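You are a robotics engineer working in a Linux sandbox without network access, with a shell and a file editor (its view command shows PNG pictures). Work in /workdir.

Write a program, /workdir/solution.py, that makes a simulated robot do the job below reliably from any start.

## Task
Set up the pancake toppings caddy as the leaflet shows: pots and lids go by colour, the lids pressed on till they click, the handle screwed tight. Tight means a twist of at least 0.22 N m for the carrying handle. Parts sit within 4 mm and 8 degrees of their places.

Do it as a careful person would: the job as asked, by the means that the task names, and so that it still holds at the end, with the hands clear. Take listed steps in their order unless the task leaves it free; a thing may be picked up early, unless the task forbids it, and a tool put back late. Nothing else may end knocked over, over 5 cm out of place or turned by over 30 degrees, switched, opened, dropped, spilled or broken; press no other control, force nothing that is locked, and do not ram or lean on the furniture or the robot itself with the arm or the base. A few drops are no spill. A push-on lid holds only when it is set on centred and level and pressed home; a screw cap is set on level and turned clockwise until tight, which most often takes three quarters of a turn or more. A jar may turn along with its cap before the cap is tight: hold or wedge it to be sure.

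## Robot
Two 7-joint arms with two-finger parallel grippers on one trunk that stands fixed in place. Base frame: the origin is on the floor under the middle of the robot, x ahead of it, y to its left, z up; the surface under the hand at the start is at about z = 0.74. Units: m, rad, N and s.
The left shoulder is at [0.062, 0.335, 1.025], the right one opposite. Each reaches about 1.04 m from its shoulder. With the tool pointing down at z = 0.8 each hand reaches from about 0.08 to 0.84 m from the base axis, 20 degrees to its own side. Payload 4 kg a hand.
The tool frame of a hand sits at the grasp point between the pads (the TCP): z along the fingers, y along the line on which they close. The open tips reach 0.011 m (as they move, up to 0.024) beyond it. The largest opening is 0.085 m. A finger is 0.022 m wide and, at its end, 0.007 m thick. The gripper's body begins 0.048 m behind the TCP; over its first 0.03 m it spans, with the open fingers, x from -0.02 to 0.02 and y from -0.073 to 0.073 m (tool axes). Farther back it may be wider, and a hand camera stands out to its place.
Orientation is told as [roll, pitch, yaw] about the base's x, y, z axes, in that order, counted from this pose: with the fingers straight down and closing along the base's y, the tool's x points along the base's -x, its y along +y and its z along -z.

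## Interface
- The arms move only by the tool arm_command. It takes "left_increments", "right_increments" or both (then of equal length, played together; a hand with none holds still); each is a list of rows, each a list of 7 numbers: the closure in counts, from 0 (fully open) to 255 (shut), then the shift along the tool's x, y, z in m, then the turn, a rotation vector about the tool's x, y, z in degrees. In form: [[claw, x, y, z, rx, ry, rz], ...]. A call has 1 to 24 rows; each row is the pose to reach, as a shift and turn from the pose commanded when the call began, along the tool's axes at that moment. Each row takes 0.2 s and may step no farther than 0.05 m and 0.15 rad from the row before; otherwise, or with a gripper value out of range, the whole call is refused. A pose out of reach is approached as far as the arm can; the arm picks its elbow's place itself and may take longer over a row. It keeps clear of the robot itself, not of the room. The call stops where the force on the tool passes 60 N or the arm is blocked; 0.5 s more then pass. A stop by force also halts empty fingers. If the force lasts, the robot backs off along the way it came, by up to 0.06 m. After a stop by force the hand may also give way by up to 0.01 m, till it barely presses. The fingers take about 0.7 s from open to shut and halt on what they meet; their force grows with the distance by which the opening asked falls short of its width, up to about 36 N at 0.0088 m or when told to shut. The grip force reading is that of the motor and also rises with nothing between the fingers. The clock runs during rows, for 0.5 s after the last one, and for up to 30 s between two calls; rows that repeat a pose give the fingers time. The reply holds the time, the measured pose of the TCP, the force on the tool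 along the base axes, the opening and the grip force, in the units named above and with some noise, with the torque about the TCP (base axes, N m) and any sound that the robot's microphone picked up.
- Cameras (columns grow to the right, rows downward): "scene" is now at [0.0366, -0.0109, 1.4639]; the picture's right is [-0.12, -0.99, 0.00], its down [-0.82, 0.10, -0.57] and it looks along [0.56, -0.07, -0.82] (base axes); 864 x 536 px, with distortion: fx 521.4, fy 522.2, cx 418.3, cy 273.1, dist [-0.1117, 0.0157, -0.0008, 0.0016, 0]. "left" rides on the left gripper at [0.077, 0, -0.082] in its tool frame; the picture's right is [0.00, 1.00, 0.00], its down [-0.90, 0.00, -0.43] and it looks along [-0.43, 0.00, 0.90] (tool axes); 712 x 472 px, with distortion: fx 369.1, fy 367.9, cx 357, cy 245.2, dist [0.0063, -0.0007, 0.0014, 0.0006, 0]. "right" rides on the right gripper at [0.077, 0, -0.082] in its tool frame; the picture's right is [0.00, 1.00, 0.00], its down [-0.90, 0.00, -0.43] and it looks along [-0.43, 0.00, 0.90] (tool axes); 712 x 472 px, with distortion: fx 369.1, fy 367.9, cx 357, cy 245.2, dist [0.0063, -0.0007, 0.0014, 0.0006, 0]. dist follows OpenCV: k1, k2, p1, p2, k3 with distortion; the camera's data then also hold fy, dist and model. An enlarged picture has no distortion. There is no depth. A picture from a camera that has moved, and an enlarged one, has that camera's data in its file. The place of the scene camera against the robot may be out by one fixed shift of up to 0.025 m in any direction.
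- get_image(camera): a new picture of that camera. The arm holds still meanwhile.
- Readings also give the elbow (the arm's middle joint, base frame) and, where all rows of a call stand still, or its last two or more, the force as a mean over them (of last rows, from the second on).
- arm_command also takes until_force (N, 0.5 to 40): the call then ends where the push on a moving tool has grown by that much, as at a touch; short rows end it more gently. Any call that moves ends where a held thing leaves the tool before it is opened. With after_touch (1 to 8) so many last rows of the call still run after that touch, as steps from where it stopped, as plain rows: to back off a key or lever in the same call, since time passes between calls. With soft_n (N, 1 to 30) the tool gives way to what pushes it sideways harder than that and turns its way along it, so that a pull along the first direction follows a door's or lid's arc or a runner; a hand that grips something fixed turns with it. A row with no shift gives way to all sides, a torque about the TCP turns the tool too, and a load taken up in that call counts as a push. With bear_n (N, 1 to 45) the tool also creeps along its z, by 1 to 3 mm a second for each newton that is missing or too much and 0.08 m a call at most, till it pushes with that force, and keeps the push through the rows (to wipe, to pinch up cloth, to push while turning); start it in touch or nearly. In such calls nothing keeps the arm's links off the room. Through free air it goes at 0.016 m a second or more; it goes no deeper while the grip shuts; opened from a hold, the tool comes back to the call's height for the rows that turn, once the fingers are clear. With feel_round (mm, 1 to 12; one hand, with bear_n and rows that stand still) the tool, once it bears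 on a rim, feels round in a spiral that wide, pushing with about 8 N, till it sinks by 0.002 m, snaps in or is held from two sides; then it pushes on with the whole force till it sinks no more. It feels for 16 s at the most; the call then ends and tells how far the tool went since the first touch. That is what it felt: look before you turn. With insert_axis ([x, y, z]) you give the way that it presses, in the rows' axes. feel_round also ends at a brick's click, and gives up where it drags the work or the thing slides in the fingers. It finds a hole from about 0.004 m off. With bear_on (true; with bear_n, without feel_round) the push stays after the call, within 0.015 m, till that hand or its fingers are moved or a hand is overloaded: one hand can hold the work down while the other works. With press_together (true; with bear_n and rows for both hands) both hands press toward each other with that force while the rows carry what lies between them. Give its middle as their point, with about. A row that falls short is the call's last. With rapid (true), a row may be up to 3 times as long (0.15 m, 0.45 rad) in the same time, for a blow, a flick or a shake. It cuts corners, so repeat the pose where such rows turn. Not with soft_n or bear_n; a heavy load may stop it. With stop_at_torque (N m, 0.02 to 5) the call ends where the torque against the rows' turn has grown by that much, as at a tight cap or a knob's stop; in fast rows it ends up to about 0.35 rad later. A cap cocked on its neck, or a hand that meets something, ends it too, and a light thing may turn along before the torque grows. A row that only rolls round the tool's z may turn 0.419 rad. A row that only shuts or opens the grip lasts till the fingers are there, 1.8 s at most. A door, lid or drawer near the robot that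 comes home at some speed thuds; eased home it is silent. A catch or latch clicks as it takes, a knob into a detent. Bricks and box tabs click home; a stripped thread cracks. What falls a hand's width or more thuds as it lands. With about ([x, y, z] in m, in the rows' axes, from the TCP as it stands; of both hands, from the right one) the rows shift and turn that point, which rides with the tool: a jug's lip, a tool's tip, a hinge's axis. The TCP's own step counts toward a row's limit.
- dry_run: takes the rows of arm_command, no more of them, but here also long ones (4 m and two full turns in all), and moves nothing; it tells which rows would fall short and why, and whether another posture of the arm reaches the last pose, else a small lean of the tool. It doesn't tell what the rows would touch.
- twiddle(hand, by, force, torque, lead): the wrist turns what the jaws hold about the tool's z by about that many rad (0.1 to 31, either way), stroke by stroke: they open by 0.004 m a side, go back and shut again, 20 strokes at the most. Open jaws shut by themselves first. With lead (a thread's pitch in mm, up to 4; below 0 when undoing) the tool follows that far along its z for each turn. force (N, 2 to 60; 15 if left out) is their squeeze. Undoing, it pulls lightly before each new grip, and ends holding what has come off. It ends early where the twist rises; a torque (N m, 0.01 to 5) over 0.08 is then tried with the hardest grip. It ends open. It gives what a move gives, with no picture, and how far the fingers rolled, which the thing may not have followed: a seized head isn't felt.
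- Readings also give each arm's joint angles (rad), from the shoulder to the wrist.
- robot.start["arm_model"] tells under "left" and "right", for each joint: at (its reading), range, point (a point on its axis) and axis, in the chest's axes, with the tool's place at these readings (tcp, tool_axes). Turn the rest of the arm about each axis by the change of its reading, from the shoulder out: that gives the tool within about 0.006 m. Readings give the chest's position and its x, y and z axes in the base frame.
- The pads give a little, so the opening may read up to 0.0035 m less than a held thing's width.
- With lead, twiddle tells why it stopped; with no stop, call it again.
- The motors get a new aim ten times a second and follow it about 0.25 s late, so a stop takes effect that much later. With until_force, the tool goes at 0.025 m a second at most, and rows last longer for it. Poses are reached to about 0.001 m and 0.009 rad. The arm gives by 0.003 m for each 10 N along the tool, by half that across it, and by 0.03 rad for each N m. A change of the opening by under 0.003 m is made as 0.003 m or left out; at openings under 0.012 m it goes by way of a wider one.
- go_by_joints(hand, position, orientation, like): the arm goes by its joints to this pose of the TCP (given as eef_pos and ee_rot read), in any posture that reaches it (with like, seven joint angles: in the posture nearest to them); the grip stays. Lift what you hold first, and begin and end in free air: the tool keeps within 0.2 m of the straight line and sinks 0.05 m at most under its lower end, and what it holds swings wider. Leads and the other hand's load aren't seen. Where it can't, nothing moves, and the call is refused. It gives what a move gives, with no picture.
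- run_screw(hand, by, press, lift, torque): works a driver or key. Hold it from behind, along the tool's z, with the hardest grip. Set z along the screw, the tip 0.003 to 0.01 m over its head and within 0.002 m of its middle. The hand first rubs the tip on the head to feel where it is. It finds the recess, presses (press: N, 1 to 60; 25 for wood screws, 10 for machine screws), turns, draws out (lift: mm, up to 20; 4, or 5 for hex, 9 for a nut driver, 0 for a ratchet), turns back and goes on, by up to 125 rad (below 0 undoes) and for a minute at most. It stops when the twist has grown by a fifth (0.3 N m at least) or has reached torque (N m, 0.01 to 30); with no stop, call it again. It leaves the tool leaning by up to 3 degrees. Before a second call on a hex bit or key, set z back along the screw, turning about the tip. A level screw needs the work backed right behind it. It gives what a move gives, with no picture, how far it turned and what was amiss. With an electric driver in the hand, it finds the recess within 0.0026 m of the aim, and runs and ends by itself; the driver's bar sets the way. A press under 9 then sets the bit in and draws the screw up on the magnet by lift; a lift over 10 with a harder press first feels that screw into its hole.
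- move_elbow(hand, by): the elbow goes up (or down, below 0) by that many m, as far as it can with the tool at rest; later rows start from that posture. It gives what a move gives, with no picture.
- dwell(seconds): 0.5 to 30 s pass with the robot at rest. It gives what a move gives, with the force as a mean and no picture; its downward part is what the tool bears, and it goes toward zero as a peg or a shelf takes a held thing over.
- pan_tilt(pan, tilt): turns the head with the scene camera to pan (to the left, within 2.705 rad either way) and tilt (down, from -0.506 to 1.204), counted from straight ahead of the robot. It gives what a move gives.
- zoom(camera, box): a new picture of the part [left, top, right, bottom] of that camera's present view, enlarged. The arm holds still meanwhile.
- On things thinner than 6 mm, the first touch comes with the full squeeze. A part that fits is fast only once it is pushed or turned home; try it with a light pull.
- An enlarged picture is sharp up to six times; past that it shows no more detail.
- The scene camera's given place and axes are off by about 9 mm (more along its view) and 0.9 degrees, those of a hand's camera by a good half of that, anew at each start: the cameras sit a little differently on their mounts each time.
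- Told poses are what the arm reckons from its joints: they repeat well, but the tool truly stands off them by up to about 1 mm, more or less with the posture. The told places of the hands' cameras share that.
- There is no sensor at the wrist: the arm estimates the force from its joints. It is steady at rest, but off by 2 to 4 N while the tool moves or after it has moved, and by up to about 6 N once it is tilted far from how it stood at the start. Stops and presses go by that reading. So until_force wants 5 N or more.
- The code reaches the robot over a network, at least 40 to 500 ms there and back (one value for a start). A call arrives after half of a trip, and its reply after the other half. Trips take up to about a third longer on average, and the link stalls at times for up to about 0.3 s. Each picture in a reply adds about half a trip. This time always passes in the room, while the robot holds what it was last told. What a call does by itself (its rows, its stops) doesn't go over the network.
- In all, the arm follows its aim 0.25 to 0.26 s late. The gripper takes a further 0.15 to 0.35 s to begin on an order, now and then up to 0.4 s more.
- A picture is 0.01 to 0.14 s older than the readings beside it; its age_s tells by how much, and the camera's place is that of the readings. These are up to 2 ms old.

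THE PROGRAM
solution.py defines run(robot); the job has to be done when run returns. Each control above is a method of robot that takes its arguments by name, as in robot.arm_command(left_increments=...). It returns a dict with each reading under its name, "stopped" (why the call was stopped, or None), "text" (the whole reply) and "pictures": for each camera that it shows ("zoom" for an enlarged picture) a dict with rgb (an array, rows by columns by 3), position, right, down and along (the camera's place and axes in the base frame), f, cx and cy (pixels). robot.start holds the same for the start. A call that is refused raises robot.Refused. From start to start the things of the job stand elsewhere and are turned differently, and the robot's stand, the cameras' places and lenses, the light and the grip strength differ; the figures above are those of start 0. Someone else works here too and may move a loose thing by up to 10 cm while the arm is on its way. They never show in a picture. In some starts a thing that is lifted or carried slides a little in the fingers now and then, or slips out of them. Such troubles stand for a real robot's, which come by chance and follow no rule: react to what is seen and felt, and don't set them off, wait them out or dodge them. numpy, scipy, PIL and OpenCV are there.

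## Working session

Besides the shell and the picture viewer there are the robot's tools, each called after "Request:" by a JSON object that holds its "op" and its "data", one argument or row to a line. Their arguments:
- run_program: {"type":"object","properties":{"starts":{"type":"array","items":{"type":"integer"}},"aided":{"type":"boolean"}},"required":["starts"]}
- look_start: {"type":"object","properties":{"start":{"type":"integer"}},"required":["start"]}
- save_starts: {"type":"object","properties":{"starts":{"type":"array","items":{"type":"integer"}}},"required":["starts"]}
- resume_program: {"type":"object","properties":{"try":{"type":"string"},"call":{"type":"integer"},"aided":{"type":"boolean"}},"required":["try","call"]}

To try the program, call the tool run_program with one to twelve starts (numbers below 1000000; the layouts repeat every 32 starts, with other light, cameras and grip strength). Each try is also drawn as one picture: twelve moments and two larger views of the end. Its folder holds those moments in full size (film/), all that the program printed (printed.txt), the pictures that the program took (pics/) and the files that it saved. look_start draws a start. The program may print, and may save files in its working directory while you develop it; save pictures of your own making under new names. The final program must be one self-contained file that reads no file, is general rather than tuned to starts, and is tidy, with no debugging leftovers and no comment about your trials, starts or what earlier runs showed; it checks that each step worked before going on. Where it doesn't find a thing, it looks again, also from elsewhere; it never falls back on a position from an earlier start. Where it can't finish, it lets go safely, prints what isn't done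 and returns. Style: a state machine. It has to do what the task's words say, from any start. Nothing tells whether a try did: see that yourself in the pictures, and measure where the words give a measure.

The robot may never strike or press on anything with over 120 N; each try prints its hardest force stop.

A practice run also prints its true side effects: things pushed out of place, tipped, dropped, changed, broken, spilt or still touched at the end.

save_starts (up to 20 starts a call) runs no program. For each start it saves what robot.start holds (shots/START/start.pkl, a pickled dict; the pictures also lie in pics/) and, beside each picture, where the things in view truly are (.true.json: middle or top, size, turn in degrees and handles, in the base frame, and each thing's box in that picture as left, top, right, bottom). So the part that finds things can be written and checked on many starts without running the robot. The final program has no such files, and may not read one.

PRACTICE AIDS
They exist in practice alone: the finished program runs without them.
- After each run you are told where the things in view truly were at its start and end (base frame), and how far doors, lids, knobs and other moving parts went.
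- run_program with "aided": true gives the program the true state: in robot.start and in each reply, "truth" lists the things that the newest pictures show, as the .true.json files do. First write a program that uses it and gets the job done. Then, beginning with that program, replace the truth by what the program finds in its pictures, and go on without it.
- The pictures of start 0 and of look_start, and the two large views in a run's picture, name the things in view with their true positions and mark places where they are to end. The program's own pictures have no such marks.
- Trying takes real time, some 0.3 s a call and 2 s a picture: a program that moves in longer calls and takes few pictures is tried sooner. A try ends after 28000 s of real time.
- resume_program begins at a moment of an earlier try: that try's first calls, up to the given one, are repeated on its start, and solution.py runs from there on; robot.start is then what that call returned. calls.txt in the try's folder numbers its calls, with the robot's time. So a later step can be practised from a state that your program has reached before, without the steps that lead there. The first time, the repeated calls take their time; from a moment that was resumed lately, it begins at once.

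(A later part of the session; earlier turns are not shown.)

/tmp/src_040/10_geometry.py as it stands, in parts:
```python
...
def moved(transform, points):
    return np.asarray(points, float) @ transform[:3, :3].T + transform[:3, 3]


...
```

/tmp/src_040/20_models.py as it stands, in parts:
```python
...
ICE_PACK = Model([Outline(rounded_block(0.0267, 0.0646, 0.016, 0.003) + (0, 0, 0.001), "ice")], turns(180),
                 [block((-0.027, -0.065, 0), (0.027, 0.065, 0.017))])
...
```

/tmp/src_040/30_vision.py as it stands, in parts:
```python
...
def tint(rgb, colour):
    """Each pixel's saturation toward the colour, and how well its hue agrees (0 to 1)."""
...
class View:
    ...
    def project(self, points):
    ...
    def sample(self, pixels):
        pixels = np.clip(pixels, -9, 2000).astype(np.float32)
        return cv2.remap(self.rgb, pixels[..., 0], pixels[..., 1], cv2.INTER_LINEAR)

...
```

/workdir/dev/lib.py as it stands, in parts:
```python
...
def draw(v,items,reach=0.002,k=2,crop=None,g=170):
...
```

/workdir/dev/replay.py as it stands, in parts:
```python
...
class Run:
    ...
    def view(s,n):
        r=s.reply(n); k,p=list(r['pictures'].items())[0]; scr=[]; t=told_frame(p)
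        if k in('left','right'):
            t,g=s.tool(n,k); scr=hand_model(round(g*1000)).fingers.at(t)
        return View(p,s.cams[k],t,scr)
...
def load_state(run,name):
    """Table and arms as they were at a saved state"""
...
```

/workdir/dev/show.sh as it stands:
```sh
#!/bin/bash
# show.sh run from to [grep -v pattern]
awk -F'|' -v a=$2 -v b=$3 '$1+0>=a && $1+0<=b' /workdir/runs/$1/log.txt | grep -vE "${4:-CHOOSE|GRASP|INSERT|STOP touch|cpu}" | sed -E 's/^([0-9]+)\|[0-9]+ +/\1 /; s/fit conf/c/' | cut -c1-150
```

Request:
{"op": "run_program", "data": {
  "starts": [2048,2049,2050,2051,2053,2054,2056,2057,2058,2059,2060,2061]
}}

```text
start 2048: the program ran to its end; ended at 1142 s after 619 calls; force stops 0; side effects: none; picture: runs/040_start2048/film.png
truly, at the start (base frame, m): marble cooler middle [0.544, -0.046, 0.783], turned 0.0 degrees; ice pack middle [0.734, 0.028, 0.748], turned -2.0 degrees; ice pack middle [0.741, -0.14, 0.748], turned -2.0 degrees; sour cream pot middle [0.73, -0.348, 0.766], turned -145.0 degrees; apple sauce pot middle [0.524, -0.201, 0.766], turned -114.0 degrees; chives pot middle [0.625, -0.26, 0.766], turned -74.0 degrees; cranberry pot middle [0.631, -0.348, 0.766], turned 116.0 degrees; caddy deck middle [0.466, 0.157, 0.754], turned 178.0 degrees; topping spoon middle [0.739, 0.376, 0.809], turned -94.0 degrees; topping spoon middle [0.736, 0.326, 0.809], turned -94.0 degrees; topping spoon middle [0.733, 0.276, 0.809], turned -94.0 degrees; topping spoon middle [0.73, 0.226, 0.809], turned -94.0 degrees; blue pot lid middle [0.723, -0.444, 0.752], turned -70.0 degrees; yellow pot lid middle [0.339, -0.32, 0.752], turned 121.0 degrees; green pot lid middle [0.552, -0.468, 0.752], turned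 172.0 degrees; red pot lid middle [0.505, -0.291, 0.752], turned 77.0 degrees
truly, at the end (base frame, m): marble cooler middle [0.544, -0.046, 0.783], turned 0.0 degrees; sour cream pot middle [0.593, -0.086, 0.797], turned -175.0 degrees; apple sauce pot middle [0.494, -0.084, 0.797], turned -87.0 degrees; chives pot middle [0.595, -0.008, 0.797], turned -59.0 degrees; cranberry pot middle [0.495, -0.007, 0.797], turned 81.0 degrees; caddy deck middle [0.544, -0.046, 0.799], turned 179.0 degrees; topping spoon middle [0.639, -0.086, 0.815], turned 179.0 degrees; topping spoon middle [0.639, -0.008, 0.815], turned 179.0 degrees; topping spoon middle [0.449, -0.085, 0.815], turned 180.0 degrees; topping spoon middle [0.45, -0.007, 0.815], turned 179.0 degrees; blue pot lid middle [0.593, -0.086, 0.828], turned -43.0 degrees; yellow pot lid middle [0.494, -0.084, 0.828], turned 168.0 degrees; green pot lid middle [0.595, -0.008, 0.828], turned -140.0 degrees; red pot lid middle [0.495, -0.007, 0.828], turned 93.0 degrees; carrying handle middle [0.544, -0.046, 0.846], turned 106.0 degrees; sieve disc middle [0.53, 0.545, 0.75], turned -90.0 degrees
spoon: it faces the wrong way
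The caddy is set up.

start 2049: the program ran to its end; ended at 1114 s after 590 calls; force stops 0; side effects: none; picture: runs/040_start2049/film.png
truly, at the start (base frame, m): marble cooler middle [0.49, 0.009, 0.783], turned 69.0 degrees; ice pack middle [0.735, 0.08, 0.748], turned 0.0 degrees; ice pack middle [0.687, -0.074, 0.748], turned 170.0 degrees; sour cream pot middle [0.769, -0.291, 0.766], turned -69.0 degrees; apple sauce pot middle [0.549, -0.192, 0.766], turned -146.0 degrees; chives pot middle [0.698, -0.203, 0.766], turned -78.0 degrees; cranberry pot middle [0.647, -0.309, 0.766], turned -57.0 degrees; caddy deck middle [0.489, 0.353, 0.754], turned -174.0 degrees; topping spoon middle [0.73, 0.443, 0.809], turned -81.0 degrees; topping spoon middle [0.737, 0.393, 0.809], turned -81.0 degrees; topping spoon middle [0.745, 0.344, 0.809], turned -81.0 degrees; topping spoon middle [0.752, 0.295, 0.809], turned -81.0 degrees; blue pot lid middle [0.774, -0.428, 0.752], turned -23.0 degrees; yellow pot lid middle [0.468, -0.342, 0.752], turned 170.0 degrees; green pot lid middle [0.496, -0.468, 0.752], turned -141.0 degrees; red pot lid middle [0.453, -0.198, 0.752], turned -100.0 degrees
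truly, at the end (base frame, m): marble cooler middle [0.489, 0.009, 0.783], turned 69.0 degrees; ice pack middle [0.47, -0.038, 0.762], turned 69.0 degrees; sour cream pot middle [0.434, -0.021, 0.797], turned -41.0 degrees; apple sauce pot middle [0.47, 0.071, 0.797], turned -79.0 degrees; chives pot middle [0.506, -0.051, 0.797], turned -30.0 degrees; cranberry pot middle [0.543, 0.043, 0.797], turned -21.0 degrees; caddy deck middle [0.488, 0.01, 0.799], turned 69.0 degrees; topping spoon middle [0.558, 0.085, 0.815], turned 69.0 degrees; topping spoon middle [0.486, 0.113, 0.815], turned 69.0 degrees; topping spoon middle [0.49, -0.092, 0.815], turned 69.0 degrees; topping spoon middle [0.418, -0.065, 0.815], turned 69.0 degrees; blue pot lid middle [0.434, -0.021, 0.828], turned 35.0 degrees; yellow pot lid middle [0.47, 0.071, 0.828], turned -128.0 degrees; green pot lid middle [0.506, -0.051, 0.828], turned -71.0 degrees; red pot lid middle [0.543, 0.043, 0.828], turned -83.0 degrees; carrying handle middle [0.489, 0.009, 0.846], turned 144.0 degrees
The caddy is set up.

start 2050: the program ran to its end; ended at 1391 s after 679 calls; force stops 0; side effects: none; picture: runs/040_start2050/film.png
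truly, at the start (base frame, m): marble cooler middle [0.524, 0.068, 0.783], turned -172.0 degrees; ice pack middle [0.708, -0.039, 0.748], turned -176.0 degrees; ice pack middle [0.785, -0.03, 0.748], turned 0.0 degrees; sour cream pot middle [0.751, -0.231, 0.766], turned -80.0 degrees; apple sauce pot middle [0.677, -0.17, 0.766], turned -83.0 degrees; chives pot middle [0.771, -0.158, 0.766], turned -94.0 degrees; cranberry pot middle [0.675, -0.248, 0.766], turned -103.0 degrees; caddy deck middle [0.456, 0.318, 0.754], turned 78.0 degrees; topping spoon middle [0.691, 0.481, 0.809], turned -90.0 degrees; topping spoon middle [0.69, 0.431, 0.809], turned -90.0 degrees; topping spoon middle [0.69, 0.381, 0.809], turned -90.0 degrees; topping spoon middle [0.69, 0.331, 0.809], turned -90.0 degrees; blue pot lid middle [0.86, -0.333, 0.752], turned -96.0 degrees; yellow pot lid middle [0.569, -0.199, 0.752], turned -101.0 degrees; green pot lid middle [0.594, -0.353, 0.752], turned 23.0 degrees; red pot lid middle [0.399, -0.096, 0.752], turned -33.0 degrees
truly, at the end (base frame, m): marble cooler middle [0.524, 0.068, 0.783], turned -172.0 degrees; sour cream pot middle [0.469, 0.099, 0.797], turned -106.0 degrees; apple sauce pot middle [0.568, 0.114, 0.797], turned -49.0 degrees; chives pot middle [0.481, 0.022, 0.797], turned -62.0 degrees; cranberry pot middle [0.579, 0.036, 0.797], turned -134.0 degrees; caddy deck middle [0.524, 0.068, 0.799], turned 8.0 degrees; topping spoon middle [0.425, 0.093, 0.815], turned 9.0 degrees; topping spoon middle [0.436, 0.015, 0.815], turned 9.0 degrees; topping spoon middle [0.624, 0.043, 0.815], turned 8.0 degrees; topping spoon middle [0.613, 0.12, 0.815], turned 8.0 degrees; blue pot lid middle [0.469, 0.099, 0.828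], turned -58.0 degrees; yellow pot lid middle [0.568, 0.114, 0.828], turned -80.0 degrees; green pot lid middle [0.481, 0.022, 0.828], turned 58.0 degrees; red pot lid middle [0.579, 0.036, 0.828], turned -21.0 degrees; carrying handle middle [0.524, 0.068, 0.846], turned 1.0 degrees; end cap middle [0.555, 0.545, 0.748], turned -90.0 degrees
ice pack: right arm: stopped in row 11 (right hand): the held thing left the tool; the commanded pose is now the measured one
spoon: it faces the wrong way
The caddy is set up.

start 2051: the program ran to its end; ended at 1358 s after 736 calls; force stops 0; side effects: none; picture: runs/040_start2051/film.png
truly, at the start (base frame, m): marble cooler middle [0.582, -0.031, 0.783], turned -102.0 degrees; ice pack middle [0.735, 0.087, 0.748], turned 0.0 degrees; ice pack middle [0.735, -0.08, 0.748], turned 0.0 degrees; sour cream pot middle [0.708, -0.293, 0.766], turned 16.0 degrees; apple sauce pot middle [0.54, -0.21, 0.766], turned -98.0 degrees; chives pot middle [0.701, -0.216, 0.766], turned -88.0 degrees; cranberry pot middle [0.619, -0.304, 0.766], turned -74.0 degrees; caddy deck middle [0.466, 0.266, 0.754], turned 18.0 degrees; topping spoon middle [0.745, 0.436, 0.809], turned -87.0 degrees; topping spoon middle [0.747, 0.386, 0.809], turned -87.0 degrees; topping spoon middle [0.752, 0.286, 0.809], turned -87.0 degrees; blue pot lid middle [0.892, -0.339, 0.752], turned -65.0 degrees; yellow pot lid middle [0.528, -0.299, 0.752], turned -50.0 degrees; green pot lid middle [0.694, -0.45, 0.752], turned -75.0 degrees; red pot lid middle [0.331, -0.202, 0.752], turned -127.0 degrees; carrying handle middle [0.737, 0.239, 0.759], turned 117.0 degrees
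truly, at the end (base frame, m): marble cooler middle [0.582, -0.031, 0.783], turned -102.0 degrees; sour cream pot middle [0.532, -0.072, 0.797], turned 45.0 degrees; apple sauce pot middle [0.552, 0.026, 0.797], turned -31.0 degrees; chives pot middle [0.61, -0.087, 0.797], turned -50.0 degrees; cranberry pot middle [0.63, 0.009, 0.797], turned -47.0 degrees; caddy deck middle [0.581, -0.031, 0.799], turned 78.0 degrees; topping spoon middle [0.64, 0.054, 0.815], turned 78.0 degrees; topping spoon middle [0.563, 0.071, 0.815], turned 75.0 degrees; topping spoon middle [0.523, -0.116, 0.815], turned 75.0 degrees; topping spoon middle [0.6, -0.132, 0.815], turned 78.0 degrees; blue pot lid middle [0.532, -0.072, 0.828], turned -68.0 degrees; yellow pot lid middle [0.552, 0.026, 0.828], turned 13.0 degrees; green pot lid middle [0.61, -0.087, 0.828], turned -82.0 degrees; red pot lid middle [0.63, 0.009, 0.828], turned -78.0 degrees; carrying handle middle [0.582, -0.031, 0.846], turned 153.0 degrees; end cap middle [0.505, 0.495, 0.748], turned -90.0 degrees
ice pack: left arm: stopped in row 15 (left hand): the held thing left the tool; the commanded pose is now the measured one
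spoon: it faces the wrong way
spoon: it faces the wrong way
The caddy is set up.

start 2053: the program ran to its end; ended at 1072 s after 533 calls; force stops 0; side effects: none; picture: runs/040_start2053/film.png
truly, at the start (base frame, m): marble cooler middle [0.53, -0.109, 0.783], turned 4.0 degrees; ice pack middle [0.735, 0.03, 0.748], turned 0.0 degrees; ice pack middle [0.719, -0.152, 0.748], turned 177.0 degrees; sour cream pot middle [0.801, -0.377, 0.766], turned 112.0 degrees; apple sauce pot middle [0.613, -0.259, 0.766], turned -85.0 degrees; chives pot middle [0.694, -0.307, 0.766], turned -78.0 degrees; cranberry pot middle [0.615, -0.367, 0.766], turned -88.0 degrees; caddy deck middle [0.408, 0.212, 0.754], turned -139.0 degrees; topping spoon middle [0.696, 0.372, 0.809], turned -83.0 degrees; topping spoon middle [0.703, 0.323, 0.809], turned -83.0 degrees; topping spoon middle [0.709, 0.273, 0.809], turned -83.0 degrees; topping spoon middle [0.715, 0.224, 0.809], turned -83.0 degrees; blue pot lid middle [0.759, -0.528, 0.752], turned 174.0 degrees; yellow pot lid middle [0.534, -0.342, 0.752], turned -100.0 degrees; green pot lid middle [0.62, -0.463, 0.752], turned 119.0 degrees; red pot lid middle [0.526, -0.256, 0.752], turned -91.0 degrees
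truly, at the end (base frame, m): marble cooler middle [0.53, -0.108, 0.783], turned 4.0 degrees; ice pack middle [0.481, -0.111, 0.762], turned 4.0 degrees; sour cream pot middle [0.582, -0.144, 0.797], turned 75.0 degrees; apple sauce pot middle [0.484, -0.151, 0.797], turned -81.0 degrees; chives pot middle [0.577, -0.067, 0.797], turned -49.0 degrees; cranberry pot middle [0.478, -0.072, 0.797], turned -118.0 degrees; caddy deck middle [0.53, -0.109, 0.799], turned -176.0 degrees; topping spoon middle [0.433, -0.076, 0.815], turned -176.0 degrees; topping spoon middle [0.438, -0.154, 0.815], turned -177.0 degrees; topping spoon middle [0.622, -0.064, 0.815], turned -176.0 degrees; topping spoon middle [0.627, -0.142, 0.815], turned -174.0 degrees; blue pot lid middle [0.582, -0.144, 0.828], turned -171.0 degrees; yellow pot lid middle [0.484, -0.151, 0.828], turned -79.0 degrees; green pot lid middle [0.577, -0.067, 0.828], turned 165.0 degrees; red pot lid middle [0.478, -0.072, 0.828], turned -110.0 degrees; carrying handle middle [0.53, -0.108, 0.846], turned 177.0 degrees
The caddy is set up.

start 2054: the program ran to its end; ended at 999 s after 546 calls; force stops 0; side effects: none; picture: runs/040_start2054/film.png
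truly, at the start (base frame, m): marble cooler middle [0.552, -0.034, 0.783], turned 9.0 degrees; ice pack middle [0.725, 0.096, 0.748], turned 0.0 degrees; ice pack middle [0.735, -0.08, 0.748], turned 0.0 degrees; sour cream pot middle [0.743, -0.289, 0.766], turned 86.0 degrees; apple sauce pot middle [0.635, -0.22, 0.766], turned -92.0 degrees; chives pot middle [0.724, -0.202, 0.766], turned -80.0 degrees; cranberry pot middle [0.627, -0.293, 0.766], turned -89.0 degrees; caddy deck middle [0.487, 0.25, 0.754], turned 108.0 degrees; topping spoon middle [0.731, 0.428, 0.809], turned -90.0 degrees; topping spoon middle [0.732, 0.378, 0.809], turned -90.0 degrees; topping spoon middle [0.732, 0.328, 0.809], turned -90.0 degrees; topping spoon middle [0.732, 0.278, 0.809], turned -90.0 degrees; blue pot lid middle [0.766, -0.464, 0.752], turned 91.0 degrees; yellow pot lid middle [0.439, -0.291, 0.752], turned -17.0 degrees; green pot lid middle [0.552, -0.435, 0.752], turned -59.0 degrees; red pot lid middle [0.552, -0.196, 0.752], turned -115.0 degrees
truly, at the end (base frame, m): marble cooler middle [0.552, -0.034, 0.783], turned 9.0 degrees; sour cream pot middle [0.497, -0.004, 0.797], turned 64.0 degrees; apple sauce pot middle [0.597, 0.012, 0.797], turned -76.0 degrees; chives pot middle [0.509, -0.08, 0.797], turned -73.0 degrees; cranberry pot middle [0.608, -0.065, 0.797], turned -126.0 degrees; caddy deck middle [0.552, -0.034, 0.799], turned 9.0 degrees; topping spoon middle [0.641, 0.018, 0.815], turned 9.0 degrees; topping spoon middle [0.453, -0.011, 0.815], turned 9.0 degrees; topping spoon middle [0.464, -0.087, 0.815], turned 9.0 degrees; topping spoon middle [0.652, -0.059, 0.815], turned 9.0 degrees; blue pot lid middle [0.497, -0.004, 0.828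], turned 142.0 degrees; yellow pot lid middle [0.597, 0.012, 0.828], turned 24.0 degrees; green pot lid middle [0.509, -0.08, 0.828], turned -19.0 degrees; red pot lid middle [0.608, -0.065, 0.828], turned -104.0 degrees; carrying handle middle [0.552, -0.034, 0.846], turned 140.0 degrees; end cap middle [0.505, 0.495, 0.748], turned -90.0 degrees
The caddy is set up.

start 2056: the program ran to its end; ended at 1234 s after 600 calls; force stops 0; side effects: none; picture: runs/040_start2056/film.png
truly, at the start (base frame, m): marble cooler middle [0.554, 0.0, 0.783], turned -176.0 degrees; ice pack middle [0.749, 0.07, 0.748], turned 5.0 degrees; ice pack middle [0.721, -0.082, 0.748], turned 2.0 degrees; sour cream pot middle [0.753, -0.286, 0.766], turned 10.0 degrees; apple sauce pot middle [0.597, -0.19, 0.766], turned -121.0 degrees; chives pot middle [0.701, -0.198, 0.766], turned -83.0 degrees; cranberry pot middle [0.677, -0.284, 0.766], turned -101.0 degrees; caddy deck middle [0.444, 0.3, 0.754], turned 132.0 degrees; topping spoon middle [0.66, 0.398, 0.809], turned -83.0 degrees; topping spoon middle [0.666, 0.348, 0.809], turned -83.0 degrees; topping spoon middle [0.672, 0.299, 0.809], turned -83.0 degrees; topping spoon middle [0.677, 0.249, 0.809], turned -83.0 degrees; blue pot lid middle [0.729, -0.392, 0.752], turned -57.0 degrees; yellow pot lid middle [0.382, -0.317, 0.752], turned -127.0 degrees; green pot lid middle [0.513, -0.332, 0.752], turned -107.0 degrees; red pot lid middle [0.372, -0.135, 0.752], turned 168.0 degrees
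truly, at the end (base frame, m): marble cooler middle [0.474, 0.056, 0.783], turned -177.0 degrees; ice pack middle [0.424, 0.053, 0.762], turned 3.0 degrees; sour cream pot middle [0.525, 0.019, 0.797], turned -17.0 degrees; apple sauce pot middle [0.426, 0.014, 0.797], turned -85.0 degrees; chives pot middle [0.521, 0.097, 0.797], turned -36.0 degrees; cranberry pot middle [0.422, 0.093, 0.797], turned -145.0 degrees; caddy deck middle [0.473, 0.056, 0.799], turned -177.0 degrees; topping spoon middle [0.566, 0.1, 0.815], turned -178.0 degrees; topping spoon middle [0.57, 0.021, 0.815], turned -177.0 degrees; topping spoon middle [0.376, 0.09, 0.815], turned -177.0 degrees; topping spoon middle [0.38, 0.012, 0.815], turned -176.0 degrees; blue pot lid middle [0.525, 0.019, 0.828], turned -43.0 degrees; yellow pot lid middle [0.426, 0.014, 0.828], turned -78.0 degrees; green pot lid middle [0.521, 0.097, 0.828], turned -56.0 degrees; red pot lid middle [0.422, 0.093, 0.828], turned -175.0 degrees; carrying handle middle [0.474, 0.056, 0.846], turned 145.0 degrees
spoon: it faces the wrong way
The caddy is set up.

start 2057: the program ran to its end; ended at 1199 s after 617 calls; force stops 0; side effects: none; picture: runs/040_start2057/film.png
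truly, at the start (base frame, m): marble cooler middle [0.587, 0.028, 0.783], turned -96.0 degrees; ice pack middle [0.74, 0.183, 0.748], turned 0.0 degrees; ice pack middle [0.741, -0.014, 0.748], turned -2.0 degrees; sour cream pot middle [0.848, -0.233, 0.766], turned -37.0 degrees; apple sauce pot middle [0.626, -0.171, 0.766], turned -101.0 degrees; chives pot middle [0.703, -0.154, 0.766], turned -80.0 degrees; cranberry pot middle [0.683, -0.292, 0.766], turned 33.0 degrees; caddy deck middle [0.472, 0.365, 0.754], turned 26.0 degrees; topping spoon middle [0.667, 0.398, 0.809], turned -93.0 degrees; topping spoon middle [0.664, 0.348, 0.809], turned -93.0 degrees; topping spoon middle [0.661, 0.298, 0.809], turned -93.0 degrees; topping spoon middle [0.658, 0.248, 0.809], turned -93.0 degrees; blue pot lid middle [0.769, -0.395, 0.752], turned 90.0 degrees; yellow pot lid middle [0.43, -0.215, 0.752], turned -95.0 degrees; green pot lid middle [0.492, -0.344, 0.752], turned 36.0 degrees; red pot lid middle [0.535, -0.15, 0.752], turned -110.0 degrees
truly, at the end (base frame, m): marble cooler middle [0.587, 0.028, 0.783], turned -96.0 degrees; sour cream pot middle [0.632, 0.073, 0.797], turned 13.0 degrees; apple sauce pot middle [0.621, -0.027, 0.797], turned -34.0 degrees; chives pot middle [0.554, 0.081, 0.797], turned -14.0 degrees; cranberry pot middle [0.543, -0.018, 0.797], turned 66.0 degrees; caddy deck middle [0.588, 0.027, 0.799], turned -96.0 degrees; topping spoon middle [0.617, -0.071, 0.815], turned -96.0 degrees; topping spoon middle [0.539, -0.063, 0.815], turned -96.0 degrees; topping spoon middle [0.558, 0.126, 0.815], turned -96.0 degrees; topping spoon middle [0.636, 0.118, 0.815], turned -96.0 degrees; blue pot lid middle [0.632, 0.073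, 0.828], turned 132.0 degrees; yellow pot lid middle [0.621, -0.027, 0.828], turned -126.0 degrees; green pot lid middle [0.554, 0.081, 0.828], turned 96.0 degrees; red pot lid middle [0.543, -0.018, 0.828], turned -91.0 degrees; carrying handle middle [0.587, 0.028, 0.846], turned 83.0 degrees; end cap middle [0.505, 0.545, 0.748], turned -90.0 degrees
The caddy is set up.

start 2058: the program ran to its end; ended at 1202 s after 569 calls; force stops 0; side effects: none; picture: runs/040_start2058/film.png
truly, at the start (base frame, m): marble cooler middle [0.537, 0.06, 0.783], turned 175.0 degrees; ice pack middle [0.718, 0.183, 0.748], turned 13.0 degrees; ice pack middle [0.744, 0.019, 0.748], turned 3.0 degrees; sour cream pot middle [0.746, -0.262, 0.766], turned 82.0 degrees; apple sauce pot middle [0.556, -0.118, 0.766], turned -99.0 degrees; chives pot middle [0.686, -0.097, 0.766], turned 110.0 degrees; cranberry pot middle [0.685, -0.182, 0.766], turned 162.0 degrees; caddy deck middle [0.425, 0.379, 0.754], turned 69.0 degrees; topping spoon middle [0.694, 0.531, 0.809], turned -79.0 degrees; topping spoon middle [0.704, 0.482, 0.809], turned -79.0 degrees; topping spoon middle [0.714, 0.433, 0.809], turned -79.0 degrees; topping spoon middle [0.723, 0.384, 0.809], turned -79.0 degrees; blue pot lid middle [0.793, -0.371, 0.752], turned 122.0 degrees; yellow pot lid middle [0.355, -0.152, 0.752], turned -127.0 degrees; green pot lid middle [0.562, -0.275, 0.752], turned 76.0 degrees; red pot lid middle [0.449, -0.138, 0.752], turned 165.0 degrees
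truly, at the end (base frame, m): marble cooler middle [0.444, 0.099, 0.783], turned 176.0 degrees; ice pack middle [0.394, 0.103, 0.762], turned -4.0 degrees; sour cream pot middle [0.398, 0.143, 0.797], turned -146.0 degrees; apple sauce pot middle [0.497, 0.134, 0.797], turned -80.0 degrees; chives pot middle [0.391, 0.065, 0.797], turned 112.0 degrees; cranberry pot middle [0.492, 0.056, 0.797], turned 112.0 degrees; caddy deck middle [0.444, 0.1, 0.799], turned -4.0 degrees; topping spoon middle [0.542, 0.131, 0.815], turned -5.0 degrees; topping spoon middle [0.536, 0.053, 0.815], turned -4.0 degrees; topping spoon middle [0.352, 0.145, 0.815], turned -4.0 degrees; topping spoon middle [0.347, 0.067, 0.815], turned -5.0 degrees; blue pot lid middle [0.398, 0.143, 0.828], turned 164.0 degrees; yellow pot lid middle [0.497, 0.134, 0.828], turned -98.0 degrees; green pot lid middle [0.391, 0.065, 0.828], turned 127.0 degrees; red pot lid middle [0.492, 0.056, 0.828], turned -177.0 degrees; carrying handle middle [0.444, 0.099, 0.846], turned 24.0 degrees
The caddy is set up.

start 2059: the program ran to its end; ended at 1308 s after 619 calls; force stops 0; side effects: none; picture: runs/040_start2059/film.png
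truly, at the start (base frame, m): marble cooler middle [0.501, -0.019, 0.783], turned -162.0 degrees; ice pack middle [0.715, 0.073, 0.748], turned -12.0 degrees; ice pack middle [0.735, -0.08, 0.748], turned 0.0 degrees; sour cream pot middle [0.778, -0.3, 0.766], turned -118.0 degrees; apple sauce pot middle [0.592, -0.202, 0.766], turned 134.0 degrees; chives pot middle [0.721, -0.199, 0.766], turned -98.0 degrees; cranberry pot middle [0.599, -0.297, 0.766], turned -36.0 degrees; caddy deck middle [0.415, 0.259, 0.754], turned 97.0 degrees; topping spoon middle [0.666, 0.419, 0.809], turned -77.0 degrees; topping spoon middle [0.677, 0.37, 0.809], turned -77.0 degrees; topping spoon middle [0.689, 0.322, 0.809], turned -77.0 degrees; topping spoon middle [0.7, 0.273, 0.809], turned -77.0 degrees; blue pot lid middle [0.772, -0.402, 0.752], turned 135.0 degrees; yellow pot lid middle [0.395, -0.28, 0.752], turned -143.0 degrees; green pot lid middle [0.456, -0.455, 0.752], turned -110.0 degrees; red pot lid middle [0.491, -0.212, 0.752], turned 114.0 degrees
truly, at the end (base frame, m): marble cooler middle [0.501, -0.019, 0.783], turned -162.0 degrees; ice pack middle [0.455, -0.036, 0.762], turned 18.0 degrees; sour cream pot middle [0.441, 0.002, 0.797], turned -124.0 degrees; apple sauce pot middle [0.537, 0.033, 0.797], turned 137.0 degrees; chives pot middle [0.467, -0.073, 0.797], turned -66.0 degrees; cranberry pot middle [0.561, -0.04, 0.797], turned -60.0 degrees; caddy deck middle [0.501, -0.019, 0.799], turned 18.0 degrees; topping spoon middle [0.579, 0.048, 0.815], turned 19.0 degrees; topping spoon middle [0.603, -0.027, 0.815], turned 18.0 degrees; topping spoon middle [0.399, -0.012, 0.815], turned 19.0 degrees; topping spoon middle [0.424, -0.086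, 0.815], turned 19.0 degrees; blue pot lid middle [0.441, 0.002, 0.828], turned 178.0 degrees; yellow pot lid middle [0.537, 0.033, 0.828], turned -125.0 degrees; green pot lid middle [0.467, -0.073, 0.828], turned -54.0 degrees; red pot lid middle [0.561, -0.04, 0.828], turned 131.0 degrees; carrying handle middle [0.501, -0.019, 0.846], turned 145.0 degrees
ice pack: the fingers touched something on the way down
ice pack: it is no longer between the fingers
The caddy is set up.

start 2060: the program ran to its end; ended at 1545 s after 729 calls; force stops 0; side effects: none; picture: runs/040_start2060/film.png
truly, at the start (base frame, m): marble cooler middle [0.467, 0.053, 0.783], turned 30.0 degrees; ice pack middle [0.72, 0.142, 0.748], turned 15.0 degrees; ice pack middle [0.704, -0.035, 0.748], turned -25.0 degrees; sour cream pot middle [0.789, -0.267, 0.766], turned 106.0 degrees; apple sauce pot middle [0.627, -0.194, 0.766], turned 128.0 degrees; chives pot middle [0.714, -0.154, 0.766], turned -98.0 degrees; cranberry pot middle [0.652, -0.336, 0.766], turned 49.0 degrees; caddy deck middle [0.478, 0.316, 0.754], turned 7.0 degrees; topping spoon middle [0.662, 0.494, 0.809], turned -85.0 degrees; topping spoon middle [0.666, 0.445, 0.809], turned -85.0 degrees; topping spoon middle [0.671, 0.395, 0.809], turned -85.0 degrees; topping spoon middle [0.675, 0.345, 0.809], turned -85.0 degrees; blue pot lid middle [0.658, -0.43, 0.752], turned -167.0 degrees; yellow pot lid middle [0.387, -0.148, 0.752], turned -127.0 degrees; green pot lid middle [0.522, -0.311, 0.752], turned 119.0 degrees; red pot lid middle [0.523, -0.155, 0.752], turned -79.0 degrees
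truly, at the end (base frame, m): marble cooler middle [0.468, 0.052, 0.783], turned 30.0 degrees; sour cream pot middle [0.405, 0.061, 0.797], turned 102.0 degrees; apple sauce pot middle [0.491, 0.112, 0.797], turned 169.0 degrees; chives pot middle [0.445, -0.006, 0.797], turned -71.0 degrees; cranberry pot middle [0.529, 0.045, 0.797], turned 42.0 degrees; caddy deck middle [0.467, 0.053, 0.799], turned 31.0 degrees; topping spoon middle [0.366, 0.038, 0.815], turned 32.0 degrees; topping spoon middle [0.529, 0.135, 0.815], turned 31.0 degrees; topping spoon middle [0.569, 0.068, 0.815], turned 30.0 degrees; topping spoon middle [0.406, -0.029, 0.815], turned 30.0 degrees; blue pot lid middle [0.405, 0.061, 0.828], turned -102.0 degrees; yellow pot lid middle [0.491, 0.112, 0.828], turned -111.0 degrees; green pot lid middle [0.445, -0.006, 0.828], turned 147.0 degrees; red pot lid middle [0.529, 0.045, 0.828], turned -62.0 degrees; carrying handle middle [0.468, 0.052, 0.846], turned -158.0 degrees; end cap middle [0.505, 0.545, 0.748], turned -90.0 degrees
handle: left arm: stopped in row 4 (left hand): the held thing left the tool; the commanded pose is now the measured one
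green lid: right arm: stopped in row 12 (right hand): the held thing left the tool; the commanded pose is now the measured one
spoon: it slipped out of the fingers
spoon: it faces the wrong way
The caddy is set up.

start 2061: the program ran to its end; ended at 1222 s after 537 calls; force stops 0; side effects: none; picture: runs/040_start2061/film.png
truly, at the start (base frame, m): marble cooler middle [0.511, 0.027, 0.783], turned 142.0 degrees; ice pack middle [0.725, 0.123, 0.748], turned 175.0 degrees; ice pack middle [0.703, -0.031, 0.748], turned -3.0 degrees; sour cream pot middle [0.692, -0.241, 0.766], turned -82.0 degrees; apple sauce pot middle [0.561, -0.165, 0.766], turned -83.0 degrees; chives pot middle [0.721, -0.154, 0.766], turned -89.0 degrees; cranberry pot middle [0.606, -0.246, 0.766], turned -58.0 degrees; caddy deck middle [0.451, 0.336, 0.754], turned -94.0 degrees; topping spoon middle [0.728, 0.455, 0.809], turned -88.0 degrees; topping spoon middle [0.729, 0.405, 0.809], turned -88.0 degrees; topping spoon middle [0.731, 0.355, 0.809], turned -88.0 degrees; topping spoon middle [0.732, 0.305, 0.809], turned -88.0 degrees; blue pot lid middle [0.833, -0.263, 0.752], turned 56.0 degrees; yellow pot lid middle [0.52, -0.245, 0.752], turned -90.0 degrees; green pot lid middle [0.627, -0.362, 0.752], turned -11.0 degrees; red pot lid middle [0.396, -0.2, 0.752], turned 10.0 degrees
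truly, at the end (base frame, m): marble cooler middle [0.511, 0.027, 0.783], turned 142.0 degrees; sour cream pot middle [0.526, -0.034, 0.797], turned -2.0 degrees; apple sauce pot middle [0.448, 0.027, 0.797], turned -119.0 degrees; chives pot middle [0.574, 0.026, 0.797], turned -100.0 degrees; cranberry pot middle [0.497, 0.088, 0.797], turned 25.0 degrees; caddy deck middle [0.511, 0.027, 0.799], turned 142.0 degrees; topping spoon middle [0.46, 0.117, 0.815], turned 142.0 degrees; topping spoon middle [0.61, -0.001, 0.815], turned 141.0 degrees; topping spoon middle [0.413, 0.056, 0.815], turned 142.0 degrees; topping spoon middle [0.561, -0.063, 0.815], turned 141.0 degrees; blue pot lid middle [0.526, -0.034, 0.828], turned 85.0 degrees; yellow pot lid middle [0.448, 0.027, 0.828], turned -64.0 degrees; green pot lid middle [0.574, 0.026, 0.828], turned 31.0 degrees; red pot lid middle [0.497, 0.088, 0.828], turned 44.0 degrees; carrying handle middle [0.511, 0.027, 0.846], turned -13.0 degrees; end cap middle [0.505, 0.545, 0.748], turned -90.0 degrees
The caddy is set up.
```

```bash
cd /workdir
for r in 2056 2058; do echo == $r; grep -E "cooler|TROUBLE" runs/040_start$r/log.txt | sed -n 1,14p | cut -c1-150; done; echo; dev/show.sh 040_start2059 55 110 'CHOOSE|cpu|INSERT|STOP touch|hold|SURVEY|RECOVER|lid|pot|leaflet|rack|deck' | cut -c1-150
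```

```text
== 2056
4|9   cand cooler None 0.68/428@(567.1 -8.5) 0.69/428@(566.8 -8.5) 0.66/428@(567.9 -9.6)
30|87   cand cooler None 0.80/435@(553.9 -0.4) 0.81/435@(553.8 -0.5) 0.81/435@(554.1 -0.4)
31|87   cand cooler 0.07494998332221295 0.70/844@(553.9 -0.9) 0.68/847@(551.9 -1.0) 0.70/844@(553.9 -0.9)
63|190   fit conf cooler 0.81/1890 (1.0 0.6 0.0)0.0d 
73|208   fit meas cooler 0.09/377 (-0.7 -4.0 0.0)1.9d 
74|208   fit meas cooler 0.17/748 (2.0 -1.0 0.0)1.5d 
74|208   cand cooler 0.14 0.72/1076@(472.0 55.2) 0.73/1074@(472.2 55.3) 0.72/1078@(471.9 55.2)
76|215   fit meas cooler 0.66/281 (2.4 0.6 0.0)0.4d 
94|250   fit conf cooler 0.87/1562 (1.6 0.7 0.0)0.2d 
108|275   fit meas cooler 0.92/270 (-0.1 0.3 0.0)0.1d 
122|296   fit conf cooler 0.77/1379 (-0.1 0.3 0.0)0.0d 
134|318   fit meas cooler 0.00/0 (0.0 -0.0 0.0)0.0d 
135|318   fit meas cooler 0.57/219 (-2.6 -2.5 -0.0)0.3d 
135|318   cand cooler 0.14 0.15/625@(343.0 55.4) 0.14/602@(345.8 44.3)
== 2058
4|9   cand cooler None 0.82/461@(519.3 64.1) 0.82/461@(519.3 64.1) 0.58/438@(580.0 59.5)
30|88   cand cooler None 0.86/462@(535.5 59.8) 0.86/462@(535.4 59.8) 0.86/462@(535.3 59.8)
31|88   cand cooler 0.07494998332221295 0.79/847@(535.7 59.5) 0.79/847@(535.7 59.5) 0.73/848@(534.0 59.7)
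60|177   fit conf cooler 0.79/1866 (1.5 0.6 0.0)0.1d 
74|201   fit meas cooler 0.31/463 (4.9 -3.1 0.0)0.3d 
75|201   fit meas cooler 0.11/737 (4.1 3.4 0.0)0.0d 
75|201   cand cooler 0.14 0.75/1339@(444.7 98.6) 0.74/1339@(444.7 98.6) 0.70/1326@(442.7 98.7)
77|210   fit meas cooler 0.85/374 (0.4 0.5 0.0)0.1d 
89|230   fit conf cooler 0.71/1567 (0.6 0.5 -0.0)0.1d 
103|256   fit meas cooler 0.80/298 (0.3 0.8 0.0)0.1d 
119|281   fit conf cooler 0.73/1348 (0.0 0.1 0.0)0.1d 
133|305   fit meas cooler 0.00/0 (0.0 0.0 0.0)0.0d 
134|305   fit meas cooler 0.64/194 (-0.9 -0.2 -0.0)0.2d 

56 APPROACH ice pack left cost 1.5 w54 yaw 78 lean 0 final True from (713.8 70.8 748.5) to (544.3 -5.0 754.0)
60 c cooler 0.77/1892 (3.4 2.4 0.0)0.0d 
62 c ice pack 0.99/200 (0.7 1.7 -0.0)0.1d 
62 GRASP ice pack 
64 TROUBLE the fingers touched something on the way down
69 c cooler 0.81/438 (-1.7 -1.0 0.0)0.2d 
69 c ice pack 0.97/39 (3.0 0.7 -0.0)0.7d 
69 cand ice pack None 0.70/33@(664.6 87.6) 0.35/37@(670.0 114.4)
77 exam ice pack 0.2 (721.5 105.1) True (664.8 89.6 748.5) 
81 c ice pack 0.99/337 (0.1 -0.8 -0.0)0.2d 
90 APPROACH ice pack left cost 1.0 w54 yaw -101 lean 0 final True from (664.8 88.8 748.5) to (546.1 -3.8 754.0)
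94 c cooler 0.79/1875 (1.8 1.0 0.0)0.1d 
96 c ice pack 0.80/158 (0.2 0.9 0.0)0.1d 
96 GRASP ice pack 
103 c ice pack 0.12/135 (-0.0 0.1 -0.0)0.0d 
103 fit is_g ice pack 0.12/135 (-0.0 0.1 -0.0)0.0d 
103 TROUBLE it is no longer between the fingers
109 c cooler 0.80/438 (-1.7 -1.0 0.0)0.1d 
109 c ice pack 0.97/39 (-0.6 0.1 -0.0)0.6d 
109 cand ice pack None 0.73/33@(664.8 87.7) 0.38/37@(670.0 113.3)
```

```bash
cd /workdir; python3 - <<'EOF'
exec(open('/workdir/dev/replay.py').read())
R=Run('040_start2059'); t,arms,p=load_state('040_start2059','103_recover')
ims=[draw(R.view(n),[(ICE_PACK.outlines,p.where)],0.003,k=1,g=200) for n in (96,103)]
cv2.imwrite('/tmp/a.png',np.hstack(ims))
v=R.view(103); px=v.project(moved(p.where,[(0,0,0.017),(0.015,0.02,0.017),(-0.015,-0.02,0.017),(0.04,0,0),(-0.04,0,0),(0,0.075,0),(0,-0.075,0)])); c=v.sample(px[None])[0]; print(px.round(),c,tint(c,'ice'))
EOF
```

```text
[[342. 426.]
 [301. 464.]
 [388. 383.]
 [239. 387.]
 [447. 387.]
 [345. 504.]
 [341. 202.]] [[0.3964 0.7869 1.0081]
 [0.4541 0.8269 1.0462]
 [0.1801 0.3802 0.4549]
 [0.7027 0.7221 0.7272]
 [0.7267 0.7435 0.7439]
 [0.     0.     0.    ]
 [0.2829 0.275  0.2071]] (array([ 0.5837,  0.532 ,  0.558 ,  0.0244,  0.0173,  0.    , -0.1785], dtype=float32), array([1.    , 1.    , 1.    , 0.8857, 0.    , 0.    , 0.    ], dtype=float32))
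```

View /tmp/a.png

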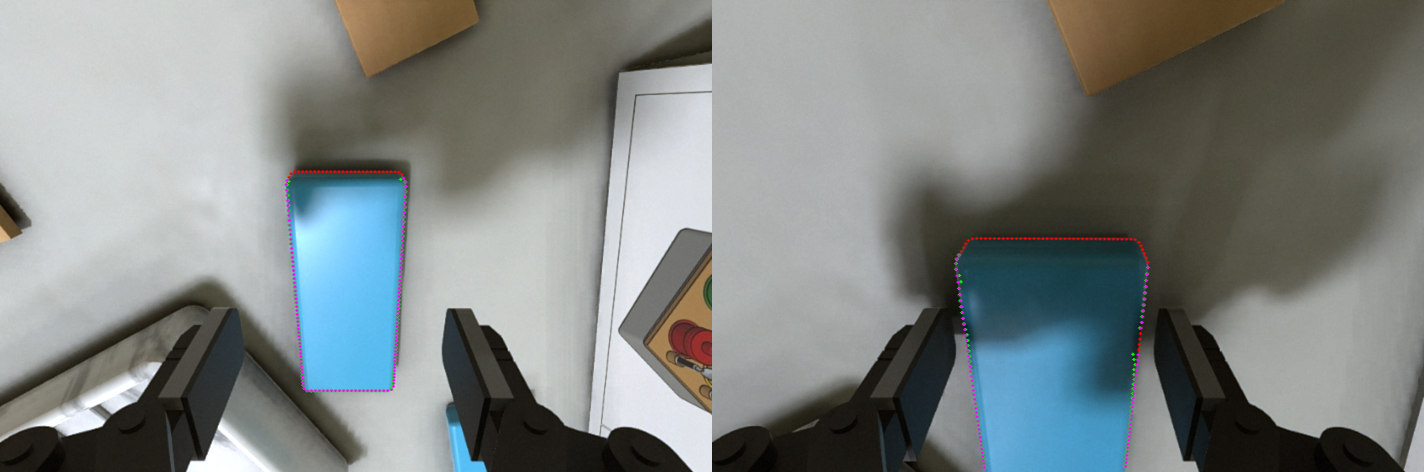

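```bash
cd /workdir; ls; wc -l src/*
```

```text
dev
pics
runs
shots
solution.py
src
start0
    18 src/00_head.py
   164 src/10_geometry.py
   142 src/20_models.py
   460 src/30_vision.py
   228 src/40_arm.py
   455 src/50_things.py
   241 src/60_planning.py
   505 src/70_job.py
  2213 total
```

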